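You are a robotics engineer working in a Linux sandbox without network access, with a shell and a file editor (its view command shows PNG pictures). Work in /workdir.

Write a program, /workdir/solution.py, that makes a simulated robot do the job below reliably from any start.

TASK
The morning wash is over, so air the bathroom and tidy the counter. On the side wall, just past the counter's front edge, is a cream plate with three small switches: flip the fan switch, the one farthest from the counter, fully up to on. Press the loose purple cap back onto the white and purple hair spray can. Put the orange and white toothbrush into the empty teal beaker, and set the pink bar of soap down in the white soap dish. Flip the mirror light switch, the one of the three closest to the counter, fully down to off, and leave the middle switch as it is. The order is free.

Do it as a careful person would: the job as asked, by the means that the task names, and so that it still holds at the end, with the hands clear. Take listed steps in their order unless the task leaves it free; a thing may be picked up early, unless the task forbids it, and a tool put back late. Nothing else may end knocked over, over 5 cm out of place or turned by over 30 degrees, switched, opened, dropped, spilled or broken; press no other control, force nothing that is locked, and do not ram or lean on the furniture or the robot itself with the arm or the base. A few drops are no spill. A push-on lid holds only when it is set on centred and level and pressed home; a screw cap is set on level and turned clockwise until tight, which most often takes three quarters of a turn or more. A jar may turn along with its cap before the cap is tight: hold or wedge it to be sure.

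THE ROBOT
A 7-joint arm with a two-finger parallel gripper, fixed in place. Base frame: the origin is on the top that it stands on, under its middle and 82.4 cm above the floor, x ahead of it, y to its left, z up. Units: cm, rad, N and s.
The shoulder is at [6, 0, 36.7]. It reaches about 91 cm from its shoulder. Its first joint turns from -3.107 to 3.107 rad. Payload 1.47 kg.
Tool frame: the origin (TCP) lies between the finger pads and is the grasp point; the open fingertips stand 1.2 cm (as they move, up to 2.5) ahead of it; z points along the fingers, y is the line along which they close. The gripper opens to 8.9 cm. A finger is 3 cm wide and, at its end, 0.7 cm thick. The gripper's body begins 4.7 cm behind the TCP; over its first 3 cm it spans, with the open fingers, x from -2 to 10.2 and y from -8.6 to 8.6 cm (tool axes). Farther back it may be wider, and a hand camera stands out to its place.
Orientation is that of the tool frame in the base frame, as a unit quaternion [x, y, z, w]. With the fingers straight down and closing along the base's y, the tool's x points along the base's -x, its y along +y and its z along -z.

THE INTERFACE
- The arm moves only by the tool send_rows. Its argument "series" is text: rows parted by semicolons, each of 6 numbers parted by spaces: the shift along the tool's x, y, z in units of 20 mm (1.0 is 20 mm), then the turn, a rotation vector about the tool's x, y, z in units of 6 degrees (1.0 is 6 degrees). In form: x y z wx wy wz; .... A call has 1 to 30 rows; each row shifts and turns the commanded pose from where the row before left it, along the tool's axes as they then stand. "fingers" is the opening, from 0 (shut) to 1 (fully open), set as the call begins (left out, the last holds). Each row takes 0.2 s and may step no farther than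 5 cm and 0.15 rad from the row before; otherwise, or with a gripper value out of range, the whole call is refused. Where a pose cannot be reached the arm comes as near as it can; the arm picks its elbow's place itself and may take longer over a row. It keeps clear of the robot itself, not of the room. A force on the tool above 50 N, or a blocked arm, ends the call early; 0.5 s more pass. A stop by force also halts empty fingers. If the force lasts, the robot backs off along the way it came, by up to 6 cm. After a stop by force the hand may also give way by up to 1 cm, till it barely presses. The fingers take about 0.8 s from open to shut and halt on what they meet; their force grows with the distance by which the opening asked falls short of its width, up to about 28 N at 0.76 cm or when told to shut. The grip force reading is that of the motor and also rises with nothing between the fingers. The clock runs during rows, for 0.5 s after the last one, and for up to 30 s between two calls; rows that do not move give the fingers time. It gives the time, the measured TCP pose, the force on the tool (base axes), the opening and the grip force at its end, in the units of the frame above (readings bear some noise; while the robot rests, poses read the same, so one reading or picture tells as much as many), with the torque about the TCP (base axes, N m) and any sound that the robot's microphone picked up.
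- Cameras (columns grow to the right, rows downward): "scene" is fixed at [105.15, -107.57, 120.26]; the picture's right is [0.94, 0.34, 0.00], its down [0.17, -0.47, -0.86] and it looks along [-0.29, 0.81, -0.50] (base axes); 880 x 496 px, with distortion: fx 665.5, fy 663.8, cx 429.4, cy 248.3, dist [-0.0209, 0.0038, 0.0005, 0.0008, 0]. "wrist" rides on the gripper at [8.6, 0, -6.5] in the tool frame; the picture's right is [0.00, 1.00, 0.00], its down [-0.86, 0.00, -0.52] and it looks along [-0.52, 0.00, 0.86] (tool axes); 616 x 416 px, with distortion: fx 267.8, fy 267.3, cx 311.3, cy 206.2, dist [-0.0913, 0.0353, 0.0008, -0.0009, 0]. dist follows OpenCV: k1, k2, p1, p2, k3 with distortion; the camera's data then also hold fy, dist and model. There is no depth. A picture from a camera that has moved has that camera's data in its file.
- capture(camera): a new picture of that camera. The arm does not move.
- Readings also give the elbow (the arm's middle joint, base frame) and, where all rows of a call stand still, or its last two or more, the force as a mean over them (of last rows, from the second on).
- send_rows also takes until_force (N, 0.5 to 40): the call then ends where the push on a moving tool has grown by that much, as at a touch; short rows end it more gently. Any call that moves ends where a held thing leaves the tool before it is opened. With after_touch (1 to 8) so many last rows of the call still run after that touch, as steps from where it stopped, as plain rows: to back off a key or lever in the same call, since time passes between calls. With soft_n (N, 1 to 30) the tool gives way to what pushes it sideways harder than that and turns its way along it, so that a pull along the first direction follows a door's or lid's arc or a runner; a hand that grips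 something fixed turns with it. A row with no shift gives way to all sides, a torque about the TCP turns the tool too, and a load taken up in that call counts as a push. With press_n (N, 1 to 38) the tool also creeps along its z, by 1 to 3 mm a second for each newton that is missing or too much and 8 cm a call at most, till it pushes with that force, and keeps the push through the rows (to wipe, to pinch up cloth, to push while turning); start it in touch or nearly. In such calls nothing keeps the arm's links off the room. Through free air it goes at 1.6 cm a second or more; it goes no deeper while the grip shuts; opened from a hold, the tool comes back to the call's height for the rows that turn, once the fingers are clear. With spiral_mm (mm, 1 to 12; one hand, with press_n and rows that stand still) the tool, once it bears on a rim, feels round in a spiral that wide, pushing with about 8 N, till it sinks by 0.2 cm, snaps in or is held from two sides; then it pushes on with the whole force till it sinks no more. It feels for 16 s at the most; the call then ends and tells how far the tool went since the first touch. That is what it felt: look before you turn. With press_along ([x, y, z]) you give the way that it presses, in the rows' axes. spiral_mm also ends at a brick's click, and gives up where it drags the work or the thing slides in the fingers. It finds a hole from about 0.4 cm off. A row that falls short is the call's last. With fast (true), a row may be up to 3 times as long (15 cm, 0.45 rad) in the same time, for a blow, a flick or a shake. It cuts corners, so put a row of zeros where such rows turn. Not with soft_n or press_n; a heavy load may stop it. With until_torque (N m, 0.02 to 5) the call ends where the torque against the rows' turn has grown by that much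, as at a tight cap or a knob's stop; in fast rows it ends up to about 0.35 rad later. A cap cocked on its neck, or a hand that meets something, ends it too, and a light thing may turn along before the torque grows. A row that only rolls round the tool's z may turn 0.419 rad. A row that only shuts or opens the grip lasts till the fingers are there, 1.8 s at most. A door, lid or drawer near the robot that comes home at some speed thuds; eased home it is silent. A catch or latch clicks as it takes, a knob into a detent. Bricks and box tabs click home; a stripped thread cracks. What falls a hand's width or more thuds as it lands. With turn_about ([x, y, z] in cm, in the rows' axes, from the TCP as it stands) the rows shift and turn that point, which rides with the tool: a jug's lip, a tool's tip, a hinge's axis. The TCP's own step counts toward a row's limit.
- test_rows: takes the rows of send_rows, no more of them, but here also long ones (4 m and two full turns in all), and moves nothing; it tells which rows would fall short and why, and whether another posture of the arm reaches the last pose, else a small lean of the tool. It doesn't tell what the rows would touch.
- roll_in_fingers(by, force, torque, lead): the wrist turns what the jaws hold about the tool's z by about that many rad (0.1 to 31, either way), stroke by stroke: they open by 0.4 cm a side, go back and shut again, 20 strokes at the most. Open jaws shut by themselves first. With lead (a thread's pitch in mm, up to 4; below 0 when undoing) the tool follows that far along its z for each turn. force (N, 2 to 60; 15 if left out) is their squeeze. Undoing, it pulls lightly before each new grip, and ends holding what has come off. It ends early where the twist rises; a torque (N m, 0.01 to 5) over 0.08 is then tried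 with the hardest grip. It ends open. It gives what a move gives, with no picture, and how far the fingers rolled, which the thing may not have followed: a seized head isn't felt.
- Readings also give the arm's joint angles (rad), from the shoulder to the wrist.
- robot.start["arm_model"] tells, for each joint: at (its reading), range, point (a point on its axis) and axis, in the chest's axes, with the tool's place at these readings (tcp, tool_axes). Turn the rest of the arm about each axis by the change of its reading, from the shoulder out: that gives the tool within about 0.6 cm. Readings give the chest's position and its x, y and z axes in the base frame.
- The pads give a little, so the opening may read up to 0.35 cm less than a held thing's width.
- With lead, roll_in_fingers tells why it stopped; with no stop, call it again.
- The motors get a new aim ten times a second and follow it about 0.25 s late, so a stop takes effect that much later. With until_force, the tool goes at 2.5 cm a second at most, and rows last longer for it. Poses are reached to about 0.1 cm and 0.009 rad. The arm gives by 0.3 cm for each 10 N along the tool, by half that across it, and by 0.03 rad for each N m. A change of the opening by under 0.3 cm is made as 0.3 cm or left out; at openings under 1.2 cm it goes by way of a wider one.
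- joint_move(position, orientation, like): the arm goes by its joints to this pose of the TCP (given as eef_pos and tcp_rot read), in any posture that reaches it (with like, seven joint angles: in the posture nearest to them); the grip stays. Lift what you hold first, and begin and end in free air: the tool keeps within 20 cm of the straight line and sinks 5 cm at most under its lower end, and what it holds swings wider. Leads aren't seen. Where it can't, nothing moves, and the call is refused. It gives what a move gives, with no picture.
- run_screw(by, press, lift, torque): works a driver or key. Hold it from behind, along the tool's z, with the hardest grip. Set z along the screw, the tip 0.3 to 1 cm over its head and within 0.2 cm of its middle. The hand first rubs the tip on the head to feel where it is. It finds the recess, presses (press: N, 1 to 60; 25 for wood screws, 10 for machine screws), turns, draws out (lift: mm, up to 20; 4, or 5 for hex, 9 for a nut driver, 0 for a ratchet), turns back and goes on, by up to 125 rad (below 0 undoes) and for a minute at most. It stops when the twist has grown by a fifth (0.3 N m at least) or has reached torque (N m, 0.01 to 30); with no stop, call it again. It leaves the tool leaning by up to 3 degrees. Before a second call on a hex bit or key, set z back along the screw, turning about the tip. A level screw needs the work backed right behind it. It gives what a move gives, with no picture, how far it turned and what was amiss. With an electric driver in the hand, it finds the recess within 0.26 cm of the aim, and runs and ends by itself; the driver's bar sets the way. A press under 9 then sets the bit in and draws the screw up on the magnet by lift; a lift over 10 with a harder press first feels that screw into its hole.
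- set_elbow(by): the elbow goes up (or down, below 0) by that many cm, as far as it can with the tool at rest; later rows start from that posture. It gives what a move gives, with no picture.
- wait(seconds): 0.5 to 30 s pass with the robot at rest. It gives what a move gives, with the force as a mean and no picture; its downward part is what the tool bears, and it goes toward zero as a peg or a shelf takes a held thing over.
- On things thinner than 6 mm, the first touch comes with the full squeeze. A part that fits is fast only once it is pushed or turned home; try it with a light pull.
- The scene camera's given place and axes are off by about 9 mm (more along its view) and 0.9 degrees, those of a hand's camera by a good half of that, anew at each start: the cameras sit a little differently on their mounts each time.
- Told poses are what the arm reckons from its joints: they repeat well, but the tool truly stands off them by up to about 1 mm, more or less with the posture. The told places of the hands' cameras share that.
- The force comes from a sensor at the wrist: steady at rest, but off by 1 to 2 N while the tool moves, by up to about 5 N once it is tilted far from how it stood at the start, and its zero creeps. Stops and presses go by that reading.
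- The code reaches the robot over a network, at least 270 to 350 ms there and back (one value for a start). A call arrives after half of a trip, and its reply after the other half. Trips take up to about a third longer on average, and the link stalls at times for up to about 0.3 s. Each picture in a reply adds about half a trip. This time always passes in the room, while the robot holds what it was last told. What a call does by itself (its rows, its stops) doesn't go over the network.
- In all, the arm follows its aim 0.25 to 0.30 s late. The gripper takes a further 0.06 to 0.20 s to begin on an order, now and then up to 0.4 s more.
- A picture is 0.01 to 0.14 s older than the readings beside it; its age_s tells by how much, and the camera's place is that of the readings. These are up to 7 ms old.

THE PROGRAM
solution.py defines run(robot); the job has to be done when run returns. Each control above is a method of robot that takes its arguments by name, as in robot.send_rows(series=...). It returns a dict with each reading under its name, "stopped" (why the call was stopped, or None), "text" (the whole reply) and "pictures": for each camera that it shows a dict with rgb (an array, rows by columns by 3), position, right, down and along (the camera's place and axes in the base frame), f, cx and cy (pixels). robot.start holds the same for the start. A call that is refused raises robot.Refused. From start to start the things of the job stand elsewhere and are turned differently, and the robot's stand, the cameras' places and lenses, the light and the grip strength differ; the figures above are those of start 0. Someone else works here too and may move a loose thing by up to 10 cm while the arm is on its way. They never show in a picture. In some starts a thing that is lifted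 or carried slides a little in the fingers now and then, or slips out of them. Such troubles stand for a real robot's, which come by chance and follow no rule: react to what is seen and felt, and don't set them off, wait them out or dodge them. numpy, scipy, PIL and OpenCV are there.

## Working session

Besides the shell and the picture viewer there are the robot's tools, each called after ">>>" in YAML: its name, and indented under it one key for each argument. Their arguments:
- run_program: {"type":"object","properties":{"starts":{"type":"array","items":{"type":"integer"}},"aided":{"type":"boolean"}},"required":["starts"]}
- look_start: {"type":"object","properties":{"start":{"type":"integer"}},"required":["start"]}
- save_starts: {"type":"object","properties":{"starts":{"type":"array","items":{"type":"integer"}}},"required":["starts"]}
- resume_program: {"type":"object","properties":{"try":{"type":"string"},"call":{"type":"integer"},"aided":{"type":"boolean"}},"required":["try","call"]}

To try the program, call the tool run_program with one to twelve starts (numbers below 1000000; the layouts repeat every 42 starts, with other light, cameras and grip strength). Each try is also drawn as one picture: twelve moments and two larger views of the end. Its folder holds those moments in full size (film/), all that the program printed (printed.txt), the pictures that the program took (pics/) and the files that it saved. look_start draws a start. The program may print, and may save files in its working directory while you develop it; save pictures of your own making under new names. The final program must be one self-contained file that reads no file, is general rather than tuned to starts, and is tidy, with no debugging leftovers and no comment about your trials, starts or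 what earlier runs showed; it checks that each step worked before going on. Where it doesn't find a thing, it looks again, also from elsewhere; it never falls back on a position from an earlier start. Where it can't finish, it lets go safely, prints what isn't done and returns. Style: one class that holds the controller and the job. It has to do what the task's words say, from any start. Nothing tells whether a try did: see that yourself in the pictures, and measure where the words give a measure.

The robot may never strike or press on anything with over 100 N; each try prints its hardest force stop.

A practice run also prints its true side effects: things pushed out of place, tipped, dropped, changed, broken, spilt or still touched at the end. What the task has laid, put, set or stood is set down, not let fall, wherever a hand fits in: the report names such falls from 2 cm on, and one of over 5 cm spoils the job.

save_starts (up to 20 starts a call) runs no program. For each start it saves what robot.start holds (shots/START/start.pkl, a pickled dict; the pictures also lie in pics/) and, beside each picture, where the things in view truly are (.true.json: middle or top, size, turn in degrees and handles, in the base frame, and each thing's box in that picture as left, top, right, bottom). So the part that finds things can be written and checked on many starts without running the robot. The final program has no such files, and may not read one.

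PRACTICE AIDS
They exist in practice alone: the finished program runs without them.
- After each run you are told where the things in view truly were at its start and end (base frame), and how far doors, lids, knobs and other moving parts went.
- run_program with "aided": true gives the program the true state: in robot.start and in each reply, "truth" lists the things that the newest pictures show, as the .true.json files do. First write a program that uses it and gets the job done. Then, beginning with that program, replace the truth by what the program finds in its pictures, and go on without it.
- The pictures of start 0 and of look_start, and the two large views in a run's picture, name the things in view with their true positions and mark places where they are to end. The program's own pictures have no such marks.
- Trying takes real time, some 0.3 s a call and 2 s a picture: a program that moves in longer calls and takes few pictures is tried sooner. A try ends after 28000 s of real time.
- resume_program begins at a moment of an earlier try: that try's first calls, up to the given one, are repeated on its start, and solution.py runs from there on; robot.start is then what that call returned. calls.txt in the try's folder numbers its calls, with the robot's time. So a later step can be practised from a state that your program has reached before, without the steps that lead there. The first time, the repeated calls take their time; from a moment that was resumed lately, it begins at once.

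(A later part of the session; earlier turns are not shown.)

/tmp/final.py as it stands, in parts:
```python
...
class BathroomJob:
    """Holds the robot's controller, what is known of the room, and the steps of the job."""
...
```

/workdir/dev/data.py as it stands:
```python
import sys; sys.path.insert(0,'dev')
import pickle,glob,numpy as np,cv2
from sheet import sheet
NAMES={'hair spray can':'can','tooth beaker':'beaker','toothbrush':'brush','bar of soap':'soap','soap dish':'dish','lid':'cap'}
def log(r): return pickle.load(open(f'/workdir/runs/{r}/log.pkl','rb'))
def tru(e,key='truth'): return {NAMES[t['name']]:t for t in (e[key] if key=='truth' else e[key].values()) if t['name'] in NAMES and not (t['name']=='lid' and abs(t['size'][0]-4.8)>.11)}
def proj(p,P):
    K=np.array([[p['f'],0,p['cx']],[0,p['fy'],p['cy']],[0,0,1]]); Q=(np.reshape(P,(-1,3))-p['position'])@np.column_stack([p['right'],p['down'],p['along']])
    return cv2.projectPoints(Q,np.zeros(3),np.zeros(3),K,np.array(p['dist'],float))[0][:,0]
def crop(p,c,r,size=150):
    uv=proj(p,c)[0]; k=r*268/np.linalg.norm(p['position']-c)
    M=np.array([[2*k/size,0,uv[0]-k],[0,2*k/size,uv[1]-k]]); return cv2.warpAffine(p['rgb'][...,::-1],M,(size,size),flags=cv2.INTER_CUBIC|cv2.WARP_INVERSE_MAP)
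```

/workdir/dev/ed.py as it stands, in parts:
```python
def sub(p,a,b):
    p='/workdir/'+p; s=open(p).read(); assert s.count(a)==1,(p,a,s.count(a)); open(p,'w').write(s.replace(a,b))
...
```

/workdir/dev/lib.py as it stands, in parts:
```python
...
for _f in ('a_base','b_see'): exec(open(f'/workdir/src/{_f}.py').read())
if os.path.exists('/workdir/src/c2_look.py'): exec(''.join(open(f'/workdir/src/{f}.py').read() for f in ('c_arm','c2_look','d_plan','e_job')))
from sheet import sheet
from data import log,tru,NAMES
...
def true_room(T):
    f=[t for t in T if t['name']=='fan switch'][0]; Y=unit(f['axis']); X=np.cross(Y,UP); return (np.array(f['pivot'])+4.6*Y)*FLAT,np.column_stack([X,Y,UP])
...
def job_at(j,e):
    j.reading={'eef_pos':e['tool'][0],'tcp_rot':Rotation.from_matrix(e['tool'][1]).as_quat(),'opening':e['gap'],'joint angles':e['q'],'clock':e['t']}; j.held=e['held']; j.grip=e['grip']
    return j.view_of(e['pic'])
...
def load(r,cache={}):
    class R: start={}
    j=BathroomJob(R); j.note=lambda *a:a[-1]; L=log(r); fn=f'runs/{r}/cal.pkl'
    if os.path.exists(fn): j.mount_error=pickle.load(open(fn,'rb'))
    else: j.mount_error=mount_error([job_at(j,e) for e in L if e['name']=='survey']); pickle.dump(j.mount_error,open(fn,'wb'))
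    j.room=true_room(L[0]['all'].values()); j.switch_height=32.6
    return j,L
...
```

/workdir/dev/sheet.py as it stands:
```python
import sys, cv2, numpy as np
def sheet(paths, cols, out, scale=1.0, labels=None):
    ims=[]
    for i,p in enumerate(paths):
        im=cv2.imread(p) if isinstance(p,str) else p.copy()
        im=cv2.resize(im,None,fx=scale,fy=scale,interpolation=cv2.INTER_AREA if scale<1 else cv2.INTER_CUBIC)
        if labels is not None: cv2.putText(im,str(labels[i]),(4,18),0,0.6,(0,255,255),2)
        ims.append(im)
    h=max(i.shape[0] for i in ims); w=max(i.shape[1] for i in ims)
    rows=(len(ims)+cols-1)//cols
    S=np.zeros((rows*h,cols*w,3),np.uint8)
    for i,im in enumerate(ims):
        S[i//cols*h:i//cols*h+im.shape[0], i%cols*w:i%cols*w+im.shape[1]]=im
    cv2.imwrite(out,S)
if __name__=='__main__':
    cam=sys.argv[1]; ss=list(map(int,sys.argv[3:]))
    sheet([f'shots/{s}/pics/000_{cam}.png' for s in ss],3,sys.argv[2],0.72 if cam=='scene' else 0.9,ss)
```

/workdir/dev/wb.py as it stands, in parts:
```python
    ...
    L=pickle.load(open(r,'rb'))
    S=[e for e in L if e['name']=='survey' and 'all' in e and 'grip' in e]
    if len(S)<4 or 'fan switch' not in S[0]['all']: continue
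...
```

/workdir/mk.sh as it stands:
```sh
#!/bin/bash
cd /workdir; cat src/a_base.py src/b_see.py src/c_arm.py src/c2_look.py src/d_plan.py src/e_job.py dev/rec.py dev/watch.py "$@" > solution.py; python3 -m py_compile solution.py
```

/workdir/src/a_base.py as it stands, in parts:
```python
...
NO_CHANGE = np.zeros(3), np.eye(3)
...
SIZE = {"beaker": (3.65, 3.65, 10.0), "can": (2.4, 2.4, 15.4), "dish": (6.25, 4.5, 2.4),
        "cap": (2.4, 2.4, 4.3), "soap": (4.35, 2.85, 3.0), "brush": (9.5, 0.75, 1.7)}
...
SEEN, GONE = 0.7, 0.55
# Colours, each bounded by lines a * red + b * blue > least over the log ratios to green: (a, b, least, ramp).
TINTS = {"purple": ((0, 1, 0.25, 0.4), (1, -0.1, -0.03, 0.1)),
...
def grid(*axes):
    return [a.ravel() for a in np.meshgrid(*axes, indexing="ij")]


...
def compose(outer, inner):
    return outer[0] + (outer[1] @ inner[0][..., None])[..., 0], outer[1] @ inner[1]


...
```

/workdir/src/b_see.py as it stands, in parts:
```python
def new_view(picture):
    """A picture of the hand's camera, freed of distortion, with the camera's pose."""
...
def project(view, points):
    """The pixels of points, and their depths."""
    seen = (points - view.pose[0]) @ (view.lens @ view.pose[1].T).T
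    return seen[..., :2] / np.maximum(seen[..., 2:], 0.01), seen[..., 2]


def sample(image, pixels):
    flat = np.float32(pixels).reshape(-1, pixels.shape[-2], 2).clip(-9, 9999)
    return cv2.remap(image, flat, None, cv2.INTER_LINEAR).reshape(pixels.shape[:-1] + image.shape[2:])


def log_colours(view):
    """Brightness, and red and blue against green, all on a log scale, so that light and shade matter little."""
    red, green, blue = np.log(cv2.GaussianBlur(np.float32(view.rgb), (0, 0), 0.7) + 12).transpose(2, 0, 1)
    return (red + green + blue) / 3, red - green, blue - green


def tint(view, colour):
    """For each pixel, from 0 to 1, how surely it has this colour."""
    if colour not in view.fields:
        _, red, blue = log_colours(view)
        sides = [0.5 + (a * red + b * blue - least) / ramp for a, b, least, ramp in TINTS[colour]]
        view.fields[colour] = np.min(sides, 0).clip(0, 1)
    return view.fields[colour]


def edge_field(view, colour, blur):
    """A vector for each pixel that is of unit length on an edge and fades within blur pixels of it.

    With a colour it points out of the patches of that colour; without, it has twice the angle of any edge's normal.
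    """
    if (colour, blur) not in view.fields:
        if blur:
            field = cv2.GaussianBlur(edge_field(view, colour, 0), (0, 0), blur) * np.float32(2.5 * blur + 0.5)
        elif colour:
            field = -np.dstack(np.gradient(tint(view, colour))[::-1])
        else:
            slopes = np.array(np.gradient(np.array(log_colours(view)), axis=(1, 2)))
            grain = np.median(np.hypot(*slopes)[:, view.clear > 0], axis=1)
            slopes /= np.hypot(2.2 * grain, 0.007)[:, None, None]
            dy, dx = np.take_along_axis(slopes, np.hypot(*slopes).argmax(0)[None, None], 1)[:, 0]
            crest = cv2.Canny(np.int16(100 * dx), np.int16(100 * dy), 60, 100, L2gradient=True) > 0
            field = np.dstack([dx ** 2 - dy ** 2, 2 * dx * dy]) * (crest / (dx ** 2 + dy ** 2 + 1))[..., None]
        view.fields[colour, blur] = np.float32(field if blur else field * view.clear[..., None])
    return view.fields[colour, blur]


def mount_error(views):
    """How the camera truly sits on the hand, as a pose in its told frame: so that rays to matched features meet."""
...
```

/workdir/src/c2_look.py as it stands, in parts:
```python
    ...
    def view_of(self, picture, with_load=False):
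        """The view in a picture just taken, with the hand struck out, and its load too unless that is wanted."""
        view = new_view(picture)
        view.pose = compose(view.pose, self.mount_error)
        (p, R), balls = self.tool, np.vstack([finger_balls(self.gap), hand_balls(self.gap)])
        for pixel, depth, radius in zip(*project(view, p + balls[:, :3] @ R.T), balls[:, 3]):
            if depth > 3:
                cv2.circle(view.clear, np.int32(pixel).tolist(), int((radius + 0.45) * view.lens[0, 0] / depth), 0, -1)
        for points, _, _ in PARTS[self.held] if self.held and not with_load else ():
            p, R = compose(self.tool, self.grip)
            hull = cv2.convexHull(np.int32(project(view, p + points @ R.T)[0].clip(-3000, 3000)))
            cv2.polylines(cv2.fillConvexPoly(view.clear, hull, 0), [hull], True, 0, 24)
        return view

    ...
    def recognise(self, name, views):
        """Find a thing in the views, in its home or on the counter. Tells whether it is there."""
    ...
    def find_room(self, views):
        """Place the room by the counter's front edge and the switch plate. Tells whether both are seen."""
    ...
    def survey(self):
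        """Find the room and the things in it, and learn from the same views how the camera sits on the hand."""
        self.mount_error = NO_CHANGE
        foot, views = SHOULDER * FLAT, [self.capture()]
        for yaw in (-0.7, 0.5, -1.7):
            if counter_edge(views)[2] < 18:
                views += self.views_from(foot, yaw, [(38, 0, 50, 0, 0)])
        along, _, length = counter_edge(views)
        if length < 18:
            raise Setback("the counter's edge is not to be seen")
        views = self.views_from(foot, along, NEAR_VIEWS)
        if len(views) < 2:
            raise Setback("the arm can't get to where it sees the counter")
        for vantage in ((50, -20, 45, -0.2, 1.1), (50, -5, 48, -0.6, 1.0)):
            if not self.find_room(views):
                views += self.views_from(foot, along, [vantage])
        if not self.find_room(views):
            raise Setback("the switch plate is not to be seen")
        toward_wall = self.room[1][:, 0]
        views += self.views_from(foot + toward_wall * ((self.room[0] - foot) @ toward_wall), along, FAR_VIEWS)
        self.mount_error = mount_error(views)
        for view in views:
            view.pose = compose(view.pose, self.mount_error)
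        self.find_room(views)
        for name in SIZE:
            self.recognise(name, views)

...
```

```bash
cd /workdir; sed -i "s/S=\[e for e in L if e\['name'\]/S=[e for e in L if isinstance(e,dict) and e.get('name')/" dev/wb.py; python3 dev/wb.py
```

```text
033_start16 [ 5.24  0.11 -0.19] so[0.38 0.  ] ca[0.44 0.58] be[-0.57 -0.07] br[ 0.49 -0.44]
043_start1006 [ 5.17  0.08 -0.18] so[0.32 0.01] ca[0.41 0.57] be[-0.63 -0.07] br[ 0.53 -0.54]
033_start7 [ 5.02  0.08 -0.18] so[0.27 0.  ] ca[0.41 0.58] be[-0.66 -0.07] br[ 0.52 -0.5 ]
029_start57 [ 5.21  0.06 -0.18] so[0.32 0.01] ca[0.38 0.58] be[-0.64 -0.06] br[ 0.43 -0.41]
033_start9 [ 5.2   0.1  -0.18] so[0.34 0.01] ca[0.42 0.58] be[-0.65 -0.06] br[ 0.55 -0.54]
029_start17 [ 5.17  0.09 -0.18] so[0.35 0.01] ca[0.4  0.56] be[-0.64 -0.06] br[ 0.53 -0.52]
033_start18 [ 4.98  0.08 -0.17] so[0.31 0.01] ca[0.41 0.6 ] be[-0.62 -0.06] br[ 0.53 -0.49]
033_start5 [ 5.25  0.09 -0.17] so[0.34 0.02] ca[0.42 0.59] be[-0.59 -0.06] br[ 0.48 -0.43]
043_start1007 [ 5.22  0.06 -0.17] so[0.33 0.03] ca[0.39 0.58] be[-0.67 -0.06] br[ 0.52 -0.51]
043_start1003 [ 5.25  0.08 -0.17] so[0.35 0.02] ca[0.4  0.58] be[-0.62 -0.06] br[ 0.54 -0.54]
040_start38 [ 5.15  0.08 -0.17] so[0.35 0.03] ca[0.41 0.6 ] be[-0.68 -0.05] br[ 0.51 -0.47]
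044_start1023 [ 5.19  0.07 -0.17] so[0.32 0.03] ca[0.39 0.6 ] be[-0.61 -0.05] br[ 0.49 -0.45]
040_start36 [ 5.42  0.08 -0.17] so[0.33 0.03] ca[0.41 0.6 ] be[-0.62 -0.05] br[ 0.5  -0.48]
041_start1014 [ 5.22  0.09 -0.16] so[0.33 0.02] ca[0.42 0.6 ] be[-0.64 -0.04] br[ 0.47 -0.41]
044_start1020 [ 5.22  0.08 -0.16] so[0.32 0.03] ca[0.41 0.6 ] be[-0.63 -0.05] br[ 0.54 -0.52]
024_start11 [ 5.29  0.06 -0.16] so[0.3  0.02] ca[0.38 0.58] be[-0.64 -0.06] br[ 0.45 -0.41]
034_start35 [ 5.17  0.08 -0.16] so[0.33 0.03] ca[0.41 0.61] be[-0.67 -0.04] br[ 0.48 -0.45]
040_start40 [ 5.19  0.06 -0.16] so[0.31 0.04] ca[0.39 0.59] be[-0.6  -0.06] br[ 0.51 -0.52]
043_start1004 [ 5.22  0.06 -0.16] so[0.33 0.04] ca[0.38 0.6 ] be[-0.68 -0.05] br[ 0.49 -0.46]
034_start29 [ 5.17  0.07 -0.16] so[0.26 0.04] ca[0.38 0.59] be[-0.63 -0.05] br[ 0.45 -0.42]
029_start26 [ 5.15  0.04 -0.16] so[0.29 0.04] ca[0.37 0.6 ] be[-0.72 -0.04] br[ 0.42 -0.41]
040_start37 [ 5.01  0.08 -0.16] so[0.35 0.04] ca[0.41 0.61] be[-0.63 -0.06] br[ 0.54 -0.53]
044_start1001 [ 5.17  0.07 -0.16] so[0.33 0.04] ca[0.4  0.61] be[-0.65 -0.04] br[ 0.48 -0.45]
043_start1002 [ 5.27  0.05 -0.16] so[0.32 0.04] ca[0.38 0.61] be[-0.68 -0.04] br[ 0.49 -0.48]
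044_start1036 [ 5.2   0.08 -0.16] so[0.33 0.04] ca[0.4  0.61] be[-0.65 -0.04] br[ 0.52 -0.46]
043_start1015 [ 5.21  0.06 -0.16] so[0.23 0.02] ca[0.39 0.61] be[-0.67 -0.04] br[ 0.5  -0.48]
043_start1013 [ 5.28  0.07 -0.16] so[0.32 0.03] ca[0.4 0.6] be[-0.57 -0.05] br[ 0.46 -0.42]
034_start22 [ 5.25  0.08 -0.16] so[0.33 0.04] ca[0.42 0.62] be[-0.67 -0.05] br[ 0.48 -0.42]
034_start33 [ 5.11  0.05 -0.15] so[0.28 0.04] ca[0.38 0.6 ] be[-0.59 -0.05] br[ 0.47 -0.43]
044_start1026 [ 5.21  0.08 -0.15] so[0.3  0.03] ca[0.4  0.61] be[-0.65 -0.04] br[ 0.52 -0.46]
043_start1011 [ 5.25  0.07 -0.15] so[0.26 0.02] ca[0.39 0.6 ] be[-0.56 -0.05] br[ 0.49 -0.46]
033_start8 [ 5.22  0.05 -0.15] so[0.32 0.04] ca[0.38 0.62] be[-0.69 -0.04] br[ 0.47 -0.41]
029_start21 [ 5.19  0.04 -0.15] so[0.29 0.04] ca[0.37 0.61] be[-0.68 -0.04] br[ 0.47 -0.44]
024_start10 [ 5.23  0.07 -0.15] so[0.35 0.05] ca[0.39 0.6 ] be[-0.61 -0.06] br[ 0.41 -0.4 ]
040_start1019 [ 5.28  0.07 -0.15] so[0.29 0.04] ca[0.4  0.61] be[-0.65 -0.04] br[ 0.46 -0.43]
033_start3 [ 5.26  0.05 -0.15] so[0.27 0.03] ca[0.37 0.6 ] be[-0.63 -0.05] br[ 0.48 -0.45]
034_start25 [ 5.21  0.08 -0.15] so[0.33 0.04] ca[0.41 0.61] be[-0.66 -0.04] br[ 0.46 -0.39]
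041_start1009 [ 5.28  0.08 -0.15] so[0.3  0.04] ca[0.4  0.61] be[-0.65 -0.03] br[ 0.53 -0.48]
034_start27 [ 5.22  0.08 -0.15] so[0.34 0.04] ca[0.4  0.62] be[-0.66 -0.04] br[ 0.54 -0.47]
041_start1017 [ 5.26  0.07 -0.15] so[0.33 0.04] ca[0.39 0.61] be[-0.67 -0.03] br[ 0.52 -0.5 ]
033_start2 [ 5.23  0.07 -0.15] so[0.33 0.04] ca[0.4  0.62] be[-0.68 -0.04] br[ 0.53 -0.48]
033_start1 [ 5.19  0.05 -0.15] so[0.26 0.04] ca[0.38 0.62] be[-0.66 -0.04] br[ 0.49 -0.48]
043_start1005 [ 5.19  0.05 -0.15] so[0.3  0.04] ca[0.37 0.6 ] be[-0.7  -0.03] br[ 0.5  -0.46]
044_start1025 [ 5.26  0.08 -0.15] so[0.34 0.05] ca[0.39 0.59] be[-0.62 -0.04] br[ 0.53 -0.48]
029_start12 [ 5.15  0.09 -0.15] so[0.33 0.05] ca[0.42 0.63] be[-0.62 -0.03] br[ 0.54 -0.49]
023_start0 [ 5.25  0.08 -0.15] so[0.34 0.04] ca[0.4  0.61] be[-0.63 -0.03] br[ 0.44 -0.4 ]
034_start23 [ 5.22  0.08 -0.15] so[0.33 0.04] ca[0.41 0.61] be[-0.59 -0.04] br[ 0.53 -0.51]
041_start1012 [ 5.24  0.09 -0.15] so[0.35 0.05] ca[0.42 0.62] be[-0.59 -0.05] br[ 0.49 -0.4 ]
034_start34 [ 5.29  0.06 -0.15] so[0.31 0.04] ca[0.39 0.61] be[-0.63 -0.03] br[ 0.46 -0.43]
043_start1000 [ 5.29  0.08 -0.15] so[0.34 0.05] ca[0.41 0.61] be[-0.69 -0.03] br[ 0.5  -0.44]
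040_start41 [ 5.21  0.04 -0.15] so[0.31 0.05] ca[0.36 0.61] be[-0.67 -0.04] br[ 0.49 -0.49]
044_start1040 [ 5.18  0.06 -0.14] so[0.34 0.05] ca[0.38 0.61] be[-0.67 -0.03] br[ 0.5  -0.48]
044_start1022 [ 5.22  0.05 -0.14] so[0.31 0.06] ca[0.38 0.62] be[-0.63 -0.03] br[ 0.5  -0.51]
041_start1049 [ 5.17  0.07 -0.14] so[0.34 0.06] ca[0.39 0.62] be[-0.58 -0.03] br[ 0.52 -0.48]
033_start20 [ 5.29  0.06 -0.14] so[0.29 0.05] ca[0.38 0.61] be[-0.65 -0.03] br[ 0.51 -0.51]
033_start19 [ 5.2   0.08 -0.14] so[0.33 0.06] ca[0.4  0.63] be[-0.55 -0.03] br[ 0.53 -0.5 ]
044_start1030 [ 5.2   0.03 -0.14] so[0.28 0.05] ca[0.36 0.63] be[-0.69 -0.03] br[ 0.44 -0.42]
029_start4 [ 5.21  0.09 -0.14] so[0.35 0.06] ca[0.42 0.63] be[-0.64 -0.03] br[ 0.48 -0.39]
044_start1028 [ 5.18  0.03 -0.14] so[0.28 0.06] ca[0.36 0.61] be[-0.66 -0.04] br[ 0.49 -0.5 ]
033_start13 [ 5.26  0.04 -0.14] so[0.28 0.06] ca[0.36 0.62] be[-0.71 -0.02] br[ 0.46 -0.43]
034_start31 [ 5.43  0.02 -0.13] so[0.27 0.06] ca[0.34 0.63] be[-0.73 -0.03] br[ 0.42 -0.4 ]
040_start1008 [ 5.19  0.04 -0.13] so[0.28 0.06] ca[0.36 0.62] be[-0.56 -0.03] br[ 0.46 -0.41]
040_start24 [ 5.25  0.06 -0.13] so[0.27 0.05] ca[0.38 0.62] be[-0.68 -0.02] br[ 0.52 -0.49]
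034_start30 [ 5.3   0.05 -0.13] so[0.27 0.05] ca[0.38 0.63] be[-0.65 -0.02] br[ 0.5  -0.45]
040_start39 [ 5.14  0.02 -0.13] so[0.27 0.06] ca[0.35 0.62] be[-0.74 -0.02] br[ 0.47 -0.44]
044_start1034 [ 5.2   0.05 -0.13] so[0.3  0.07] ca[0.37 0.63] be[-0.69 -0.02] br[ 0.43 -0.39]
040_start1018 [ 5.11  0.03 -0.12] so[0.3  0.08] ca[0.36 0.64] be[-0.67 -0.01] br[ 0.48 -0.47]
024_start6 [ 5.22  0.08 -0.12] so[0.3  0.07] ca[0.4  0.63] be[-0.63 -0.  ] br[ 0.5  -0.38]
043_start1016 [ 5.17 -0.   -0.12] so[0.27 0.08] ca[0.33 0.65] be[-0.74  0.  ] br[ 0.42 -0.39]
029_start32 [ 5.47  0.08 -0.11] so[0.35 0.08] ca[0.41 0.64] be[-0.57 -0.  ] br[ 0.49 -0.45]
041_start1010 [ 5.17  0.01 -0.11] so[0.26 0.08] ca[0.34 0.66] be[-0.73  0.01] br[ 0.46 -0.44]
029_start14 [ 5.3   0.02 -0.1 ] so[0.28 0.09] ca[0.35 0.66] be[-0.7   0.01] br[ 0.48 -0.48]
040_start28 [ 5.11  0.01 -0.1 ] so[0.27 0.1 ] ca[0.34 0.67] be[-0.73  0.02] br[ 0.47 -0.42]
044_start1021 [5.29 0.04 0.03] so[0.29 0.22] ca[0.36 0.79] be[-0.62  0.15] br[ 0.48 -0.28]
```

```bash
cd /workdir; python3 - <<'E'
import cv2,numpy as np
ims=[]
for r in('044_start1021','044_start1022','044_start1030'):
    ims.append(np.hstack([cv2.resize(cv2.imread(f'runs/{r}/pics/000_scene.png'),(530,300)),cv2.resize(cv2.imread(f'runs/{r}/pics/000_wrist.png'),(444,300))]))
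cv2.imwrite('view/a.png',np.vstack(ims))
E
cat runs/044_start1021/pics/000_wrist.json
```

```text
{"position": [22.31, 30.13, 59.95], "right": [0.0063, 1.0, -0.0004], "down": [0.8571, -0.0052, 0.5152], "along": [0.5152, -0.0036, -0.8571], "f": 267.8, "cx": 311.3, "cy": 206.2, "fy": 267.3, "dist": [-0.0913, 0.0353, 0.0008, -0.0009, 0], "model": "radial", "age_s": 0.032}
```

View /workdir/view/a.png

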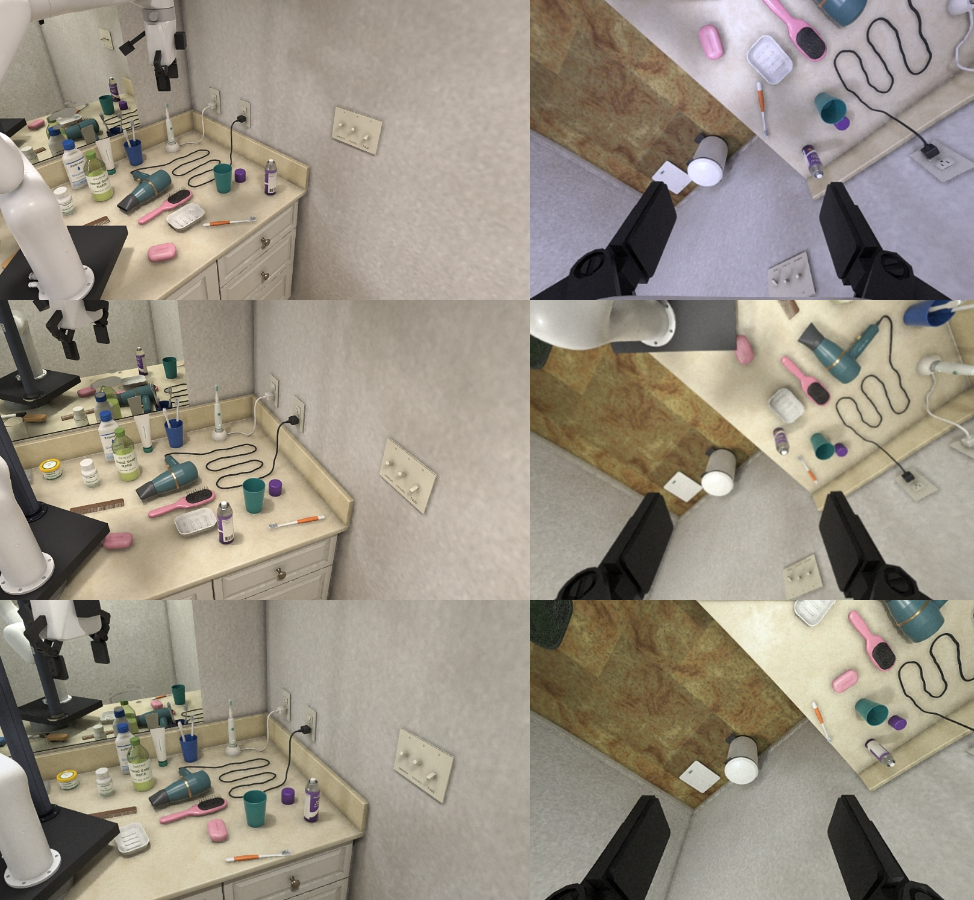

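>>> save_starts:
  starts: [2000,2001,2002,2003,2004,2005,2006,2007,2008,2009,2010,2011,2012,2013,2014,2015,2016,2017,2018,2019]

```text
shots/2000: start.pkl, pics/000_scene.true.json, pics/000_wrist.true.json
shots/2001: start.pkl, pics/000_scene.true.json, pics/000_wrist.true.json
shots/2002: start.pkl, pics/000_scene.true.json, pics/000_wrist.true.json
shots/2003: start.pkl, pics/000_scene.true.json, pics/000_wrist.true.json
shots/2004: start.pkl, pics/000_scene.true.json, pics/000_wrist.true.json
shots/2005: start.pkl, pics/000_scene.true.json, pics/000_wrist.true.json
shots/2006: start.pkl, pics/000_scene.true.json, pics/000_wrist.true.json
shots/2007: start.pkl, pics/000_scene.true.json, pics/000_wrist.true.json
shots/2008: start.pkl, pics/000_scene.true.json, pics/000_wrist.true.json
shots/2009: start.pkl, pics/000_scene.true.json, pics/000_wrist.true.json
shots/2010: start.pkl, pics/000_scene.true.json, pics/000_wrist.true.json
shots/2011: start.pkl, pics/000_scene.true.json, pics/000_wrist.true.json
shots/2012: start.pkl, pics/000_scene.true.json, pics/000_wrist.true.json
shots/2013: start.pkl, pics/000_scene.true.json, pics/000_wrist.true.json
shots/2014: start.pkl, pics/000_scene.true.json, pics/000_wrist.true.json
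shots/2015: start.pkl, pics/000_scene.true.json, pics/000_wrist.true.json
shots/2016: start.pkl, pics/000_scene.true.json, pics/000_wrist.true.json
shots/2017: start.pkl, pics/000_scene.true.json, pics/000_wrist.true.json
shots/2018: start.pkl, pics/000_scene.true.json, pics/000_wrist.true.json
shots/2019: start.pkl, pics/000_scene.true.json, pics/000_wrist.true.json
```

>>> save_starts:
  starts: [2020,2021,2022,2023,2024,2025,2026,2027,2028,2029,2030,2031,2032,2033,2034,2035,2036,2037,2038,2039]

```text
shots/2020: start.pkl, pics/000_scene.true.json, pics/000_wrist.true.json
shots/2021: start.pkl, pics/000_scene.true.json, pics/000_wrist.true.json
shots/2022: start.pkl, pics/000_scene.true.json, pics/000_wrist.true.json
shots/2023: start.pkl, pics/000_scene.true.json, pics/000_wrist.true.json
shots/2024: start.pkl, pics/000_scene.true.json, pics/000_wrist.true.json
shots/2025: start.pkl, pics/000_scene.true.json, pics/000_wrist.true.json
shots/2026: start.pkl, pics/000_scene.true.json, pics/000_wrist.true.json
shots/2027: start.pkl, pics/000_scene.true.json, pics/000_wrist.true.json
shots/2028: start.pkl, pics/000_scene.true.json, pics/000_wrist.true.json
shots/2029: start.pkl, pics/000_scene.true.json, pics/000_wrist.true.json
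shots/2030: start.pkl, pics/000_scene.true.json, pics/000_wrist.true.json
shots/2031: start.pkl, pics/000_scene.true.json, pics/000_wrist.true.json
shots/2032: start.pkl, pics/000_scene.true.json, pics/000_wrist.true.json
shots/2033: start.pkl, pics/000_scene.true.json, pics/000_wrist.true.json
shots/2034: start.pkl, pics/000_scene.true.json, pics/000_wrist.true.json
shots/2035: start.pkl, pics/000_scene.true.json, pics/000_wrist.true.json
shots/2036: start.pkl, pics/000_scene.true.json, pics/000_wrist.true.json
shots/2037: start.pkl, pics/000_scene.true.json, pics/000_wrist.true.json
shots/2038: start.pkl, pics/000_scene.true.json, pics/000_wrist.true.json
shots/2039: start.pkl, pics/000_scene.true.json, pics/000_wrist.true.json
```

>>> save_starts:
  starts: [2040,2041,2042,2043,2044,2045,2046,2047,2048,2049,2050,2051,2052,2053,2054,2055,2056,2057,2058,2059]

```text
shots/2040: start.pkl, pics/000_scene.true.json, pics/000_wrist.true.json
shots/2041: start.pkl, pics/000_scene.true.json, pics/000_wrist.true.json
shots/2042: start.pkl, pics/000_scene.true.json, pics/000_wrist.true.json
shots/2043: start.pkl, pics/000_scene.true.json, pics/000_wrist.true.json
shots/2044: start.pkl, pics/000_scene.true.json, pics/000_wrist.true.json
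shots/2045: start.pkl, pics/000_scene.true.json, pics/000_wrist.true.json
shots/2046: start.pkl, pics/000_scene.true.json, pics/000_wrist.true.json
shots/2047: start.pkl, pics/000_scene.true.json, pics/000_wrist.true.json
shots/2048: start.pkl, pics/000_scene.true.json, pics/000_wrist.true.json
shots/2049: start.pkl, pics/000_scene.true.json, pics/000_wrist.true.json
shots/2050: start.pkl, pics/000_scene.true.json, pics/000_wrist.true.json
shots/2051: start.pkl, pics/000_scene.true.json, pics/000_wrist.true.json
shots/2052: start.pkl, pics/000_scene.true.json, pics/000_wrist.true.json
shots/2053: start.pkl, pics/000_scene.true.json, pics/000_wrist.true.json
shots/2054: start.pkl, pics/000_scene.true.json, pics/000_wrist.true.json
shots/2055: start.pkl, pics/000_scene.true.json, pics/000_wrist.true.json
shots/2056: start.pkl, pics/000_scene.true.json, pics/000_wrist.true.json
shots/2057: start.pkl, pics/000_scene.true.json, pics/000_wrist.true.json
shots/2058: start.pkl, pics/000_scene.true.json, pics/000_wrist.true.json
shots/2059: start.pkl, pics/000_scene.true.json, pics/000_wrist.true.json
```

>>> save_starts:
  starts: [2060,2061,2062,2063,2064,2065,2066,2067,2068,2069,2070,2071,2072,2073,2074,2075,2076,2077,2078,2079]

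```text
shots/2060: start.pkl, pics/000_scene.true.json, pics/000_wrist.true.json
shots/2061: start.pkl, pics/000_scene.true.json, pics/000_wrist.true.json
shots/2062: start.pkl, pics/000_scene.true.json, pics/000_wrist.true.json
shots/2063: start.pkl, pics/000_scene.true.json, pics/000_wrist.true.json
shots/2064: start.pkl, pics/000_scene.true.json, pics/000_wrist.true.json
shots/2065: start.pkl, pics/000_scene.true.json, pics/000_wrist.true.json
shots/2066: start.pkl, pics/000_scene.true.json, pics/000_wrist.true.json
shots/2067: start.pkl, pics/000_scene.true.json, pics/000_wrist.true.json
shots/2068: start.pkl, pics/000_scene.true.json, pics/000_wrist.true.json
shots/2069: start.pkl, pics/000_scene.true.json, pics/000_wrist.true.json
shots/2070: start.pkl, pics/000_scene.true.json, pics/000_wrist.true.json
shots/2071: start.pkl, pics/000_scene.true.json, pics/000_wrist.true.json
shots/2072: start.pkl, pics/000_scene.true.json, pics/000_wrist.true.json
shots/2073: start.pkl, pics/000_scene.true.json, pics/000_wrist.true.json
shots/2074: start.pkl, pics/000_scene.true.json, pics/000_wrist.true.json
shots/2075: start.pkl, pics/000_scene.true.json, pics/000_wrist.true.json
shots/2076: start.pkl, pics/000_scene.true.json, pics/000_wrist.true.json
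shots/2077: start.pkl, pics/000_scene.true.json, pics/000_wrist.true.json
shots/2078: start.pkl, pics/000_scene.true.json, pics/000_wrist.true.json
shots/2079: start.pkl, pics/000_scene.true.json, pics/000_wrist.true.json
```

>>> save_starts:
  starts: [2080,2081,2082,2083,2084,2085,2086,2087,2088,2089,2090,2091,2092,2093,2094,2095,2096,2097,2098,2099]

```text
shots/2080: start.pkl, pics/000_scene.true.json, pics/000_wrist.true.json
shots/2081: start.pkl, pics/000_scene.true.json, pics/000_wrist.true.json
shots/2082: start.pkl, pics/000_scene.true.json, pics/000_wrist.true.json
shots/2083: start.pkl, pics/000_scene.true.json, pics/000_wrist.true.json
shots/2084: start.pkl, pics/000_scene.true.json, pics/000_wrist.true.json
shots/2085: start.pkl, pics/000_scene.true.json, pics/000_wrist.true.json
shots/2086: start.pkl, pics/000_scene.true.json, pics/000_wrist.true.json
shots/2087: start.pkl, pics/000_scene.true.json, pics/000_wrist.true.json
shots/2088: start.pkl, pics/000_scene.true.json, pics/000_wrist.true.json
shots/2089: start.pkl, pics/000_scene.true.json, pics/000_wrist.true.json
shots/2090: start.pkl, pics/000_scene.true.json, pics/000_wrist.true.json
shots/2091: start.pkl, pics/000_scene.true.json, pics/000_wrist.true.json
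shots/2092: start.pkl, pics/000_scene.true.json, pics/000_wrist.true.json
shots/2093: start.pkl, pics/000_scene.true.json, pics/000_wrist.true.json
shots/2094: start.pkl, pics/000_scene.true.json, pics/000_wrist.true.json
shots/2095: start.pkl, pics/000_scene.true.json, pics/000_wrist.true.json
shots/2096: start.pkl, pics/000_scene.true.json, pics/000_wrist.true.json
shots/2097: start.pkl, pics/000_scene.true.json, pics/000_wrist.true.json
shots/2098: start.pkl, pics/000_scene.true.json, pics/000_wrist.true.json
shots/2099: start.pkl, pics/000_scene.true.json, pics/000_wrist.true.json
```

```bash
cd /workdir; python3 - <<'E'
import cv2,numpy as np,glob
fs=[f'shots/{s}/pics/000_wrist.png' for s in range(2000,2100)]
ims=[]
for f in fs:
    im=cv2.resize(cv2.imread(f),(130,88),interpolation=cv2.INTER_AREA); cv2.putText(im,f.split('/')[1][2:],(2,12),0,.45,(0,255,255),1); ims.append(im)
cv2.imwrite('view/a.png',np.vstack([np.hstack(ims[i:i+10]) for i in range(0,100,10)]))
E
```

```text
(no output)
```

View /workdir/view/a.png

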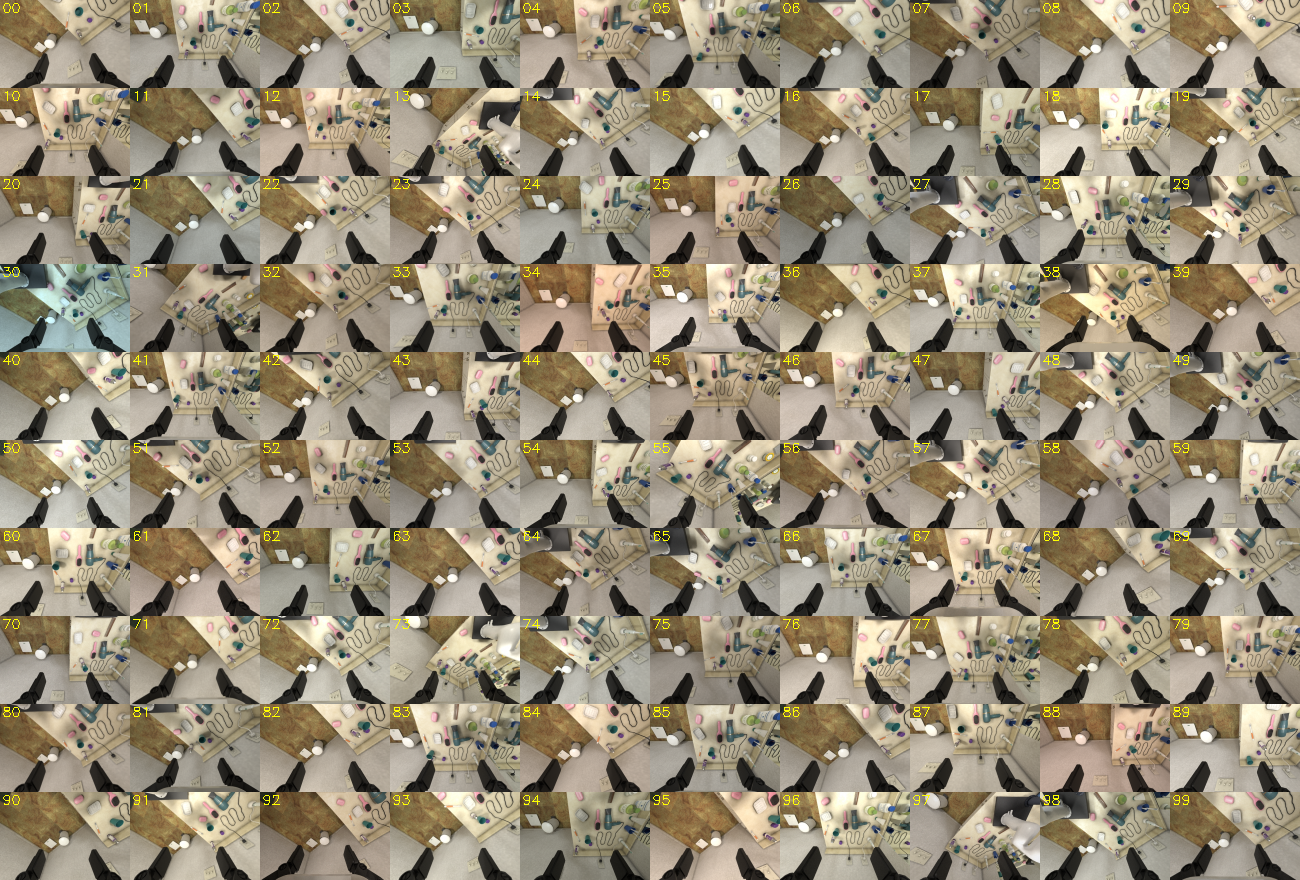

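```bash
cd /workdir; cat > dev/cams.py <<'E'
import sys; sys.path.insert(0,'dev')
from lib import *
rows=[]
for d in sorted(glob.glob('shots/*'),key=lambda d:int(d[6:])):
    s=pickle.load(open(d+'/start.pkl','rb')); p=s['pictures']['wrist']
    P=np.array(s['eef_pos']); R=Rotation.from_quat(s['tcp_rot']).as_matrix()
    A=R.T@np.column_stack([p['right'],p['down'],p['along']])
    g=cv2.cvtColor(p['rgb'],cv2.COLOR_RGB2GRAY).astype(np.float32)
    noise=np.median(abs(g-cv2.GaussianBlur(g,(0,0),1.0)))
    sharp=np.percentile(abs(cv2.Laplacian(cv2.GaussianBlur(g,(0,0),.7),cv2.CV_32F)),99.5)/np.percentile(abs(cv2.Laplacian(cv2.GaussianBlur(g,(0,0),2.5),cv2.CV_32F)),99.5)
    rows.append([int(d[6:]),*p['rgb'].shape[:2],p['f'],p['cx'],p['cy'],p['dist'][0],*(R.T@(np.array(p['position'])-P)),np.arcsin(-A[0,2]),A[0,0],A[1,2],np.median(g),noise,sharp,(p['rgb'].max(2)>=253).mean()*100])
rows=np.array(rows); np.set_printoptions(precision=2,suppress=True,linewidth=200)
print('s h w f cx cy k1 pos lean roll yaw med noise sharp clip')
for q in(0,5,50,95,100): print(np.percentile(rows,q,axis=0))
for r in rows:
    if r[0] in(2038,2067,2092,2030,2034,2088): print(r)
print(np.sort(rows[:,3]).round()[:12],np.sort(rows[:,3]).round()[-12:])
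for c in range(3,17): print(c,rows[rows[:,c].argsort()[[0,1,-2,-1]],0].astype(int))
E
python3 dev/cams.py
```

```text
s h w f cx cy k1 pos lean roll yaw med noise sharp clip
[  0.   416.   616.   267.8  311.3  206.2   -0.09   8.31  -0.08  -6.61   0.54  -0.    -0.   119.     0.66   4.01   0.  ]
[  7.95 416.   616.   267.8  311.3  206.2   -0.09   8.59  -0.04  -6.59   0.54  -0.    -0.   128.95   0.75   4.53   0.  ]
[2019.5   416.    616.    267.8   311.3   206.2    -0.09    8.63   -0.01   -6.55    0.54   -0.      0.    152.      1.05    6.76    0.17]
[2091.05  416.    616.    267.8   311.3   206.2    -0.09    8.67    0.04   -6.51    0.54    0.      0.    174.05    1.59    9.27    6.34]
[2099.    416.    616.    267.8   311.3   206.2    -0.09    8.8     0.05   -6.04    0.55    0.      0.    194.      1.83   10.13   14.48]
[2030.    416.    616.    267.8   311.3   206.2    -0.09    8.64    0.01   -6.54    0.54    0.      0.    148.      1.17    7.57    0.43]
[2034.    416.    616.    267.8   311.3   206.2    -0.09    8.65   -0.06   -6.54    0.54    0.      0.    147.      0.89    4.75    2.3 ]
[2038.    416.    616.    267.8   311.3   206.2    -0.09    8.49    0.04   -6.33    0.54   -0.     -0.    160.      0.89    6.67    6.33]
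[2067.    416.    616.    267.8   311.3   206.2    -0.09    8.65   -0.01   -6.55    0.54    0.      0.    165.      1.82   10.13    3.24]
[2088.    416.    616.    267.8   311.3   206.2    -0.09    8.62   -0.01   -6.53    0.54   -0.      0.    152.      0.99    8.03    0.35]
[2092.    416.    616.    267.8   311.3   206.2    -0.09    8.64   -0.04   -6.52    0.54    0.     -0.    123.      1.6     7.6     0.  ]
[268. 268. 268. 268. 268. 268. 268. 268. 268. 268. 268. 268.] [268. 268. 268. 268. 268. 268. 268. 268. 268. 268. 268. 268.]
3 [   0    1 2098 2099]
4 [   0    1 2098 2099]
5 [   0    1 2098 2099]
6 [   0    1 2098 2099]
7 [2050 2038 2051 2061]
8 [  41 2034 2058 2053]
9 [2015 2069 2038 2050]
10 [2076 2050   56   50]
11 [   6 2054 2000 2064]
12 [2037 2043   35 2020]
13 [  28   33 2018   44]
14 [2005   45 2067 2044]
15 [2071 2008 2035 2067]
16 [   1    3   44 2018]
```

```bash
cd /workdir; python3 - <<'E'
import cv2,numpy as np,glob
ims=[cv2.resize(cv2.imread(f'shots/{s}/pics/000_wrist.png'),(430,290),interpolation=cv2.INTER_AREA) for s in (2038,2067,2092,2081,2011,2028)]
cv2.imwrite('view/a.png',np.vstack([np.hstack(ims[i:i+3]) for i in range(0,6,3)]))
E
```

```text
(no output)
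```

View /workdir/view/a.png

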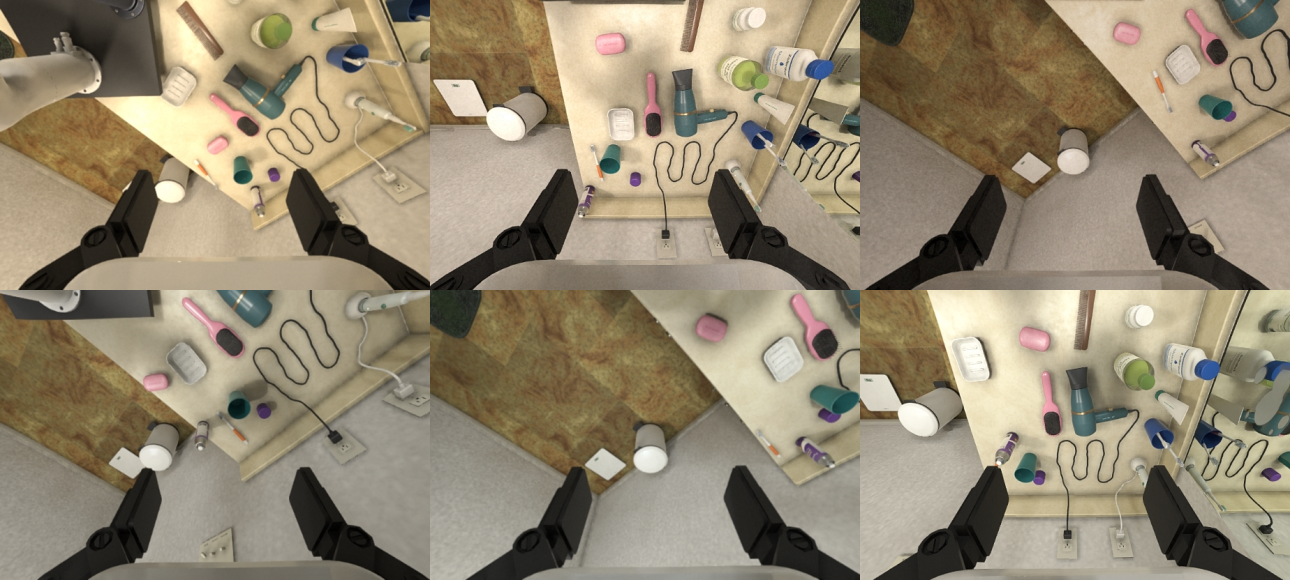

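```bash
cd /workdir; cat > dev/wb2.py <<'E'
import sys,json; sys.path.insert(0,'dev')
from lib import *
def est(views,q=80):
    px=np.vstack([v.rgb[v.clear>0] for v in views]); px=px[px.max(1)<250]; b=px.sum(1)
    m=np.median(px[b>np.percentile(b,q)],0); return np.log(m[[0,2]]/m[1])
def ref(views,room):
    o,A=room; x,y=grid(np.arange(-70,-3,1.),np.arange(18,42,1.)); P=o+np.c_[x,y,0*x]@A.T; out=[]
    for v in views:
        px,d=project(v,P); ok=(sample(v.clear,px)>0)&(d>5); out+=list(sample(v.rgb,px)[ok])
    out=np.array(out,float); out=out[out.max(1)<250]; m=np.median(np.log((out[:,[0,2]]+1)/(out[:,1:2]+1)),0); return m
D=[];S_=[]
for d in sorted(glob.glob('shots/*'),key=lambda d:int(d[6:])):
    s=pickle.load(open(d+'/start.pkl','rb')); v=new_view(s['pictures']['wrist'])
    T=json.load(open(d+'/pics/000_scene.true.json')); T=T if isinstance(T,list) else T.get('things',T)
    try: room=true_room(T)
    except Exception as e: continue
    r=ref([v],room); D.append([int(d[6:]),*r,*(est([v])-r),*(est([v],90)-r)])
D=np.array(D); np.set_printoptions(precision=3)
for q in(0,5,50,95,100): print(np.percentile(D,q,axis=0))
print(D[np.argsort(-abs(D[:,1:3]-np.median(D[:,1:3],0)).max(1))[:8]])
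D=[]
for r in sorted(glob.glob('runs/0[34]*_start*/log.pkl')):
    L=pickle.load(open(r,'rb')); S=[e for e in L if isinstance(e,dict) and e.get('name')=='survey' and 'all' in e and 'grip' in e]
    if len(S)<4 or 'fan switch' not in S[0]['all']: continue
    class R: start={}
    j=BathroomJob(R); V=[job_at(j,e) for e in S]; r_=ref(V,true_room(S[0]['all'].values()))
    D.append([*r_,*(est(V)-r_),*(est(V[:2])-r_)])
for q in(0,5,50,95,100): print(np.percentile(D,q,axis=0))
E
python3 dev/wb2.py
```

```text
[ 0.    -0.142 -0.252 -0.021  0.002 -0.022  0.001]
[ 7.95   0.026 -0.192 -0.018  0.012 -0.016  0.009]
[2019.5      0.064   -0.161   -0.004    0.043   -0.005    0.024]
[2091.05     0.111   -0.129    0.012    0.072    0.005    0.062]
[2099.       0.174   -0.06     0.017    0.083    0.011    0.081]
[[2030.      -0.142   -0.06    -0.003    0.05    -0.004    0.009]
 [2034.       0.174   -0.216    0.002    0.041   -0.011    0.02 ]
 [2038.       0.121   -0.252   -0.006    0.047   -0.004    0.019]
 [2088.       0.153   -0.181    0.007    0.036   -0.009    0.013]
 [  43.      -0.019   -0.11     0.004    0.015   -0.004    0.022]
 [  28.       0.012   -0.103   -0.018    0.054    0.001    0.057]
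 [2025.       0.121   -0.181   -0.001    0.02    -0.009    0.015]
 [2021.       0.009   -0.129    0.012    0.025   -0.004    0.015]]
[ 0.    -0.201 -0.014  0.009 -0.015  0.006]
[ 0.014 -0.19  -0.009  0.016 -0.009  0.008]
[ 0.07  -0.162 -0.002  0.034 -0.001  0.017]
[ 0.094 -0.119  0.003  0.052  0.007  0.046]
[0.119 0.035 0.003 0.06  0.009 0.052]
```

```bash
cd /workdir; cat dev/ed.py; python3 - <<'E'
import sys; sys.path.insert(0,'dev')
from ed import *
sub('src/a_base.py','''# Colours, each bounded''','''# The counter's red, green and blue, by which the camera's colour cast is told.
COUNTER_COLOUR = np.array([1.06, 1.0, 0.87])
# Colours, each bounded''')
sub('src/b_see.py','''def log_colours(view):
    """Brightness, and red and blue against green, all on a log scale, so that light and shade matter little."""
    red, green, blue = np.log(cv2.GaussianBlur(np.float32(view.rgb), (0, 0), 0.7) + 12).transpose(2, 0, 1)
''','''def white_balance(views):
    """Gains for red, green and blue that give the brightest wide surface in sight, the counter, its true colour."""
    pixels = np.vstack([view.rgb[(view.clear > 0) & (view.rgb.max(2) < 250)] for view in views])
    gains = COUNTER_COLOUR / np.median(pixels[pixels.sum(1) >= np.percentile(pixels.sum(1), 90)], 0)
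    return gains / gains.min()


def log_colours(rgb):
    """Brightness, and red and blue against green, all on a log scale, so that light and shade matter little."""
    red, green, blue = np.log(cv2.GaussianBlur(np.float32(rgb), (0, 0), 0.7) + 12).transpose(2, 0, 1)
''')
sub('src/b_see.py','_, red, blue = log_colours(view)','_, red, blue = log_colours(np.minimum(view.rgb * view.gains, 255))')
sub('src/b_see.py','np.array(log_colours(view))','np.array(log_colours(view.rgb))')
sub('src/c_arm.py','''        self.mount_error = NO_CHANGE
''','''        self.mount_error = NO_CHANGE
        self.gains = white_balance([new_view(robot.start["pictures"]["wrist"])])
''')
sub('src/c2_look.py','''        view.pose = compose(view.pose, self.mount_error)
        (p, R), balls''','''        view.pose, view.gains = compose(view.pose, self.mount_error), self.gains
        (p, R), balls''')
sub('src/c2_look.py','''        self.mount_error = mount_error(views)
        for view in views:
            view.pose = compose(view.pose, self.mount_error)
''','''        self.mount_error, self.gains = mount_error(views), white_balance(views)
        for view in views:
            view.pose, view.gains = compose(view.pose, self.mount_error), self.gains
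''')
sub('src/c2_look.py','''and learn from the same views how the camera sits on the hand."""''','''and learn from the same views how the camera sits and sees."""''')
# dev tools: allow an empty start
sub('dev/lib.py','from sheet import sheet','''_init=BathroomJob.__init__; _S0=pickle.load(open('/workdir/shots/0/start.pkl','rb'))
def _new(s,robot):
    if 'pictures' in robot.start: return _init(s,robot)
    st=robot.start; robot.start={**st,'pictures':_S0['pictures']}; _init(s,robot); robot.start=st; s.reading=st; s.gains=np.ones(3)
BathroomJob.__init__=_new
from sheet import sheet''')
E
grep -n "start" dev/tp.py dev/mc.py dev/state.py | head -20
cat > dev/wb3.py <<'E'
import sys; sys.path.insert(0,'dev')
from lib import *
for r in sys.argv[1:]:
    L=log(r); S=[e for e in L if e['name']=='survey']
    class R: start={}
    j=BathroomJob(R); j.note=lambda *a:(print(*[np.round(x,2) if not isinstance(x,str) else x for x in a],end='; '),a[-1])[1]; j.mount_error=L[-1]['mount']
    V=[job_at(j,e) for e in S]; g=white_balance(V); print(r,g,white_balance([job_at(j,L[0])]))
    for v in V: v.gains=g
    j.find_room(V); j.examine_cap=lambda *a:None
    for k in SIZE: j.recognise(k,V)
    print()
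E
python3 dev/wb3.py 044_start1021 044_start1022 040_start28 033_start16
```

```text
def sub(p,a,b):
    p='/workdir/'+p; s=open(p).read(); assert s.count(a)==1,(p,a,s.count(a)); open(p,'w').write(s.replace(a,b))
def between(p,a,b,new):
    p='/workdir/'+p; s=open(p).read(); i=s.index(a); k=s.index(b,i); open(p,'w').write(s[:i]+new+s[k:])
dev/tp.py:7:    class R: start={}
dev/mc.py:1:# Monte-Carlo: thing dropped near its start; is there a plan?   usage: mc.py name n seed
044_start1021 [1.25 1.22 1.  ] [1.24 1.23 1.  ]
room 71.42 1.04 1.0; search beaker 0.0 1.01 3.07; search cap 12.3 0.23 3.38; search can 0.0 0.92 3.57; search dish 0.0 1.05 4.4; search cap 12.3 0.23 3.38; search cap 0.0 0.98 3.17; in dish 0.0 4.36 [0.  0.  0.9]; search soap 0.0 0.98 3.8; orange 0.0; search brush 0.0 1.06 5.47; 
044_start1022 [1.03 1.02 1.  ] [1.03 1.01 1.  ]
room 80.06 1.0 1.0; search beaker 0.0 1.0 3.42; search cap 12.3 0.18 3.5; search can 0.0 0.92 5.11; search dish 0.0 1.01 4.28; search cap 12.3 0.18 3.5; search cap 0.0 0.93 3.67; in dish 0.0 4.48 [0.  0.  0.9]; search soap 0.0 0.94 2.52; orange 0.0; search brush 0.0 1.0 5.11; 
040_start28 [1.12 1.06 1.  ] [1.15 1.09 1.  ]
room 87.51 1.01 1.0; search beaker 0.0 1.1 5.73; search cap 12.3 0.22 4.06; search can 0.0 0.85 4.0; search dish 0.0 1.03 5.18; search cap 12.3 0.22 4.06; search cap 0.0 0.94 3.21; in dish 0.0 5.39 [0.  0.  0.9]; search soap 0.0 1.02 4.0; orange 0.0; search brush 0.0 1.0 5.53; 
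033_start16 [1.   1.05 1.09] [1.   1.05 1.05]
room 88.68 1.02 1.0; search beaker 0.0 0.93 3.9; search cap 12.3 0.25 4.0; search can 0.0 0.98 4.31; search dish 0.0 1.04 5.17; search cap 12.3 0.25 4.0; search cap 0.0 0.88 3.01; in dish 0.0 5.16 [0.  0.  0.9]; search soap 0.0 1.0 3.84; orange 0.0; search brush 0.0 1.01 5.21; 
```

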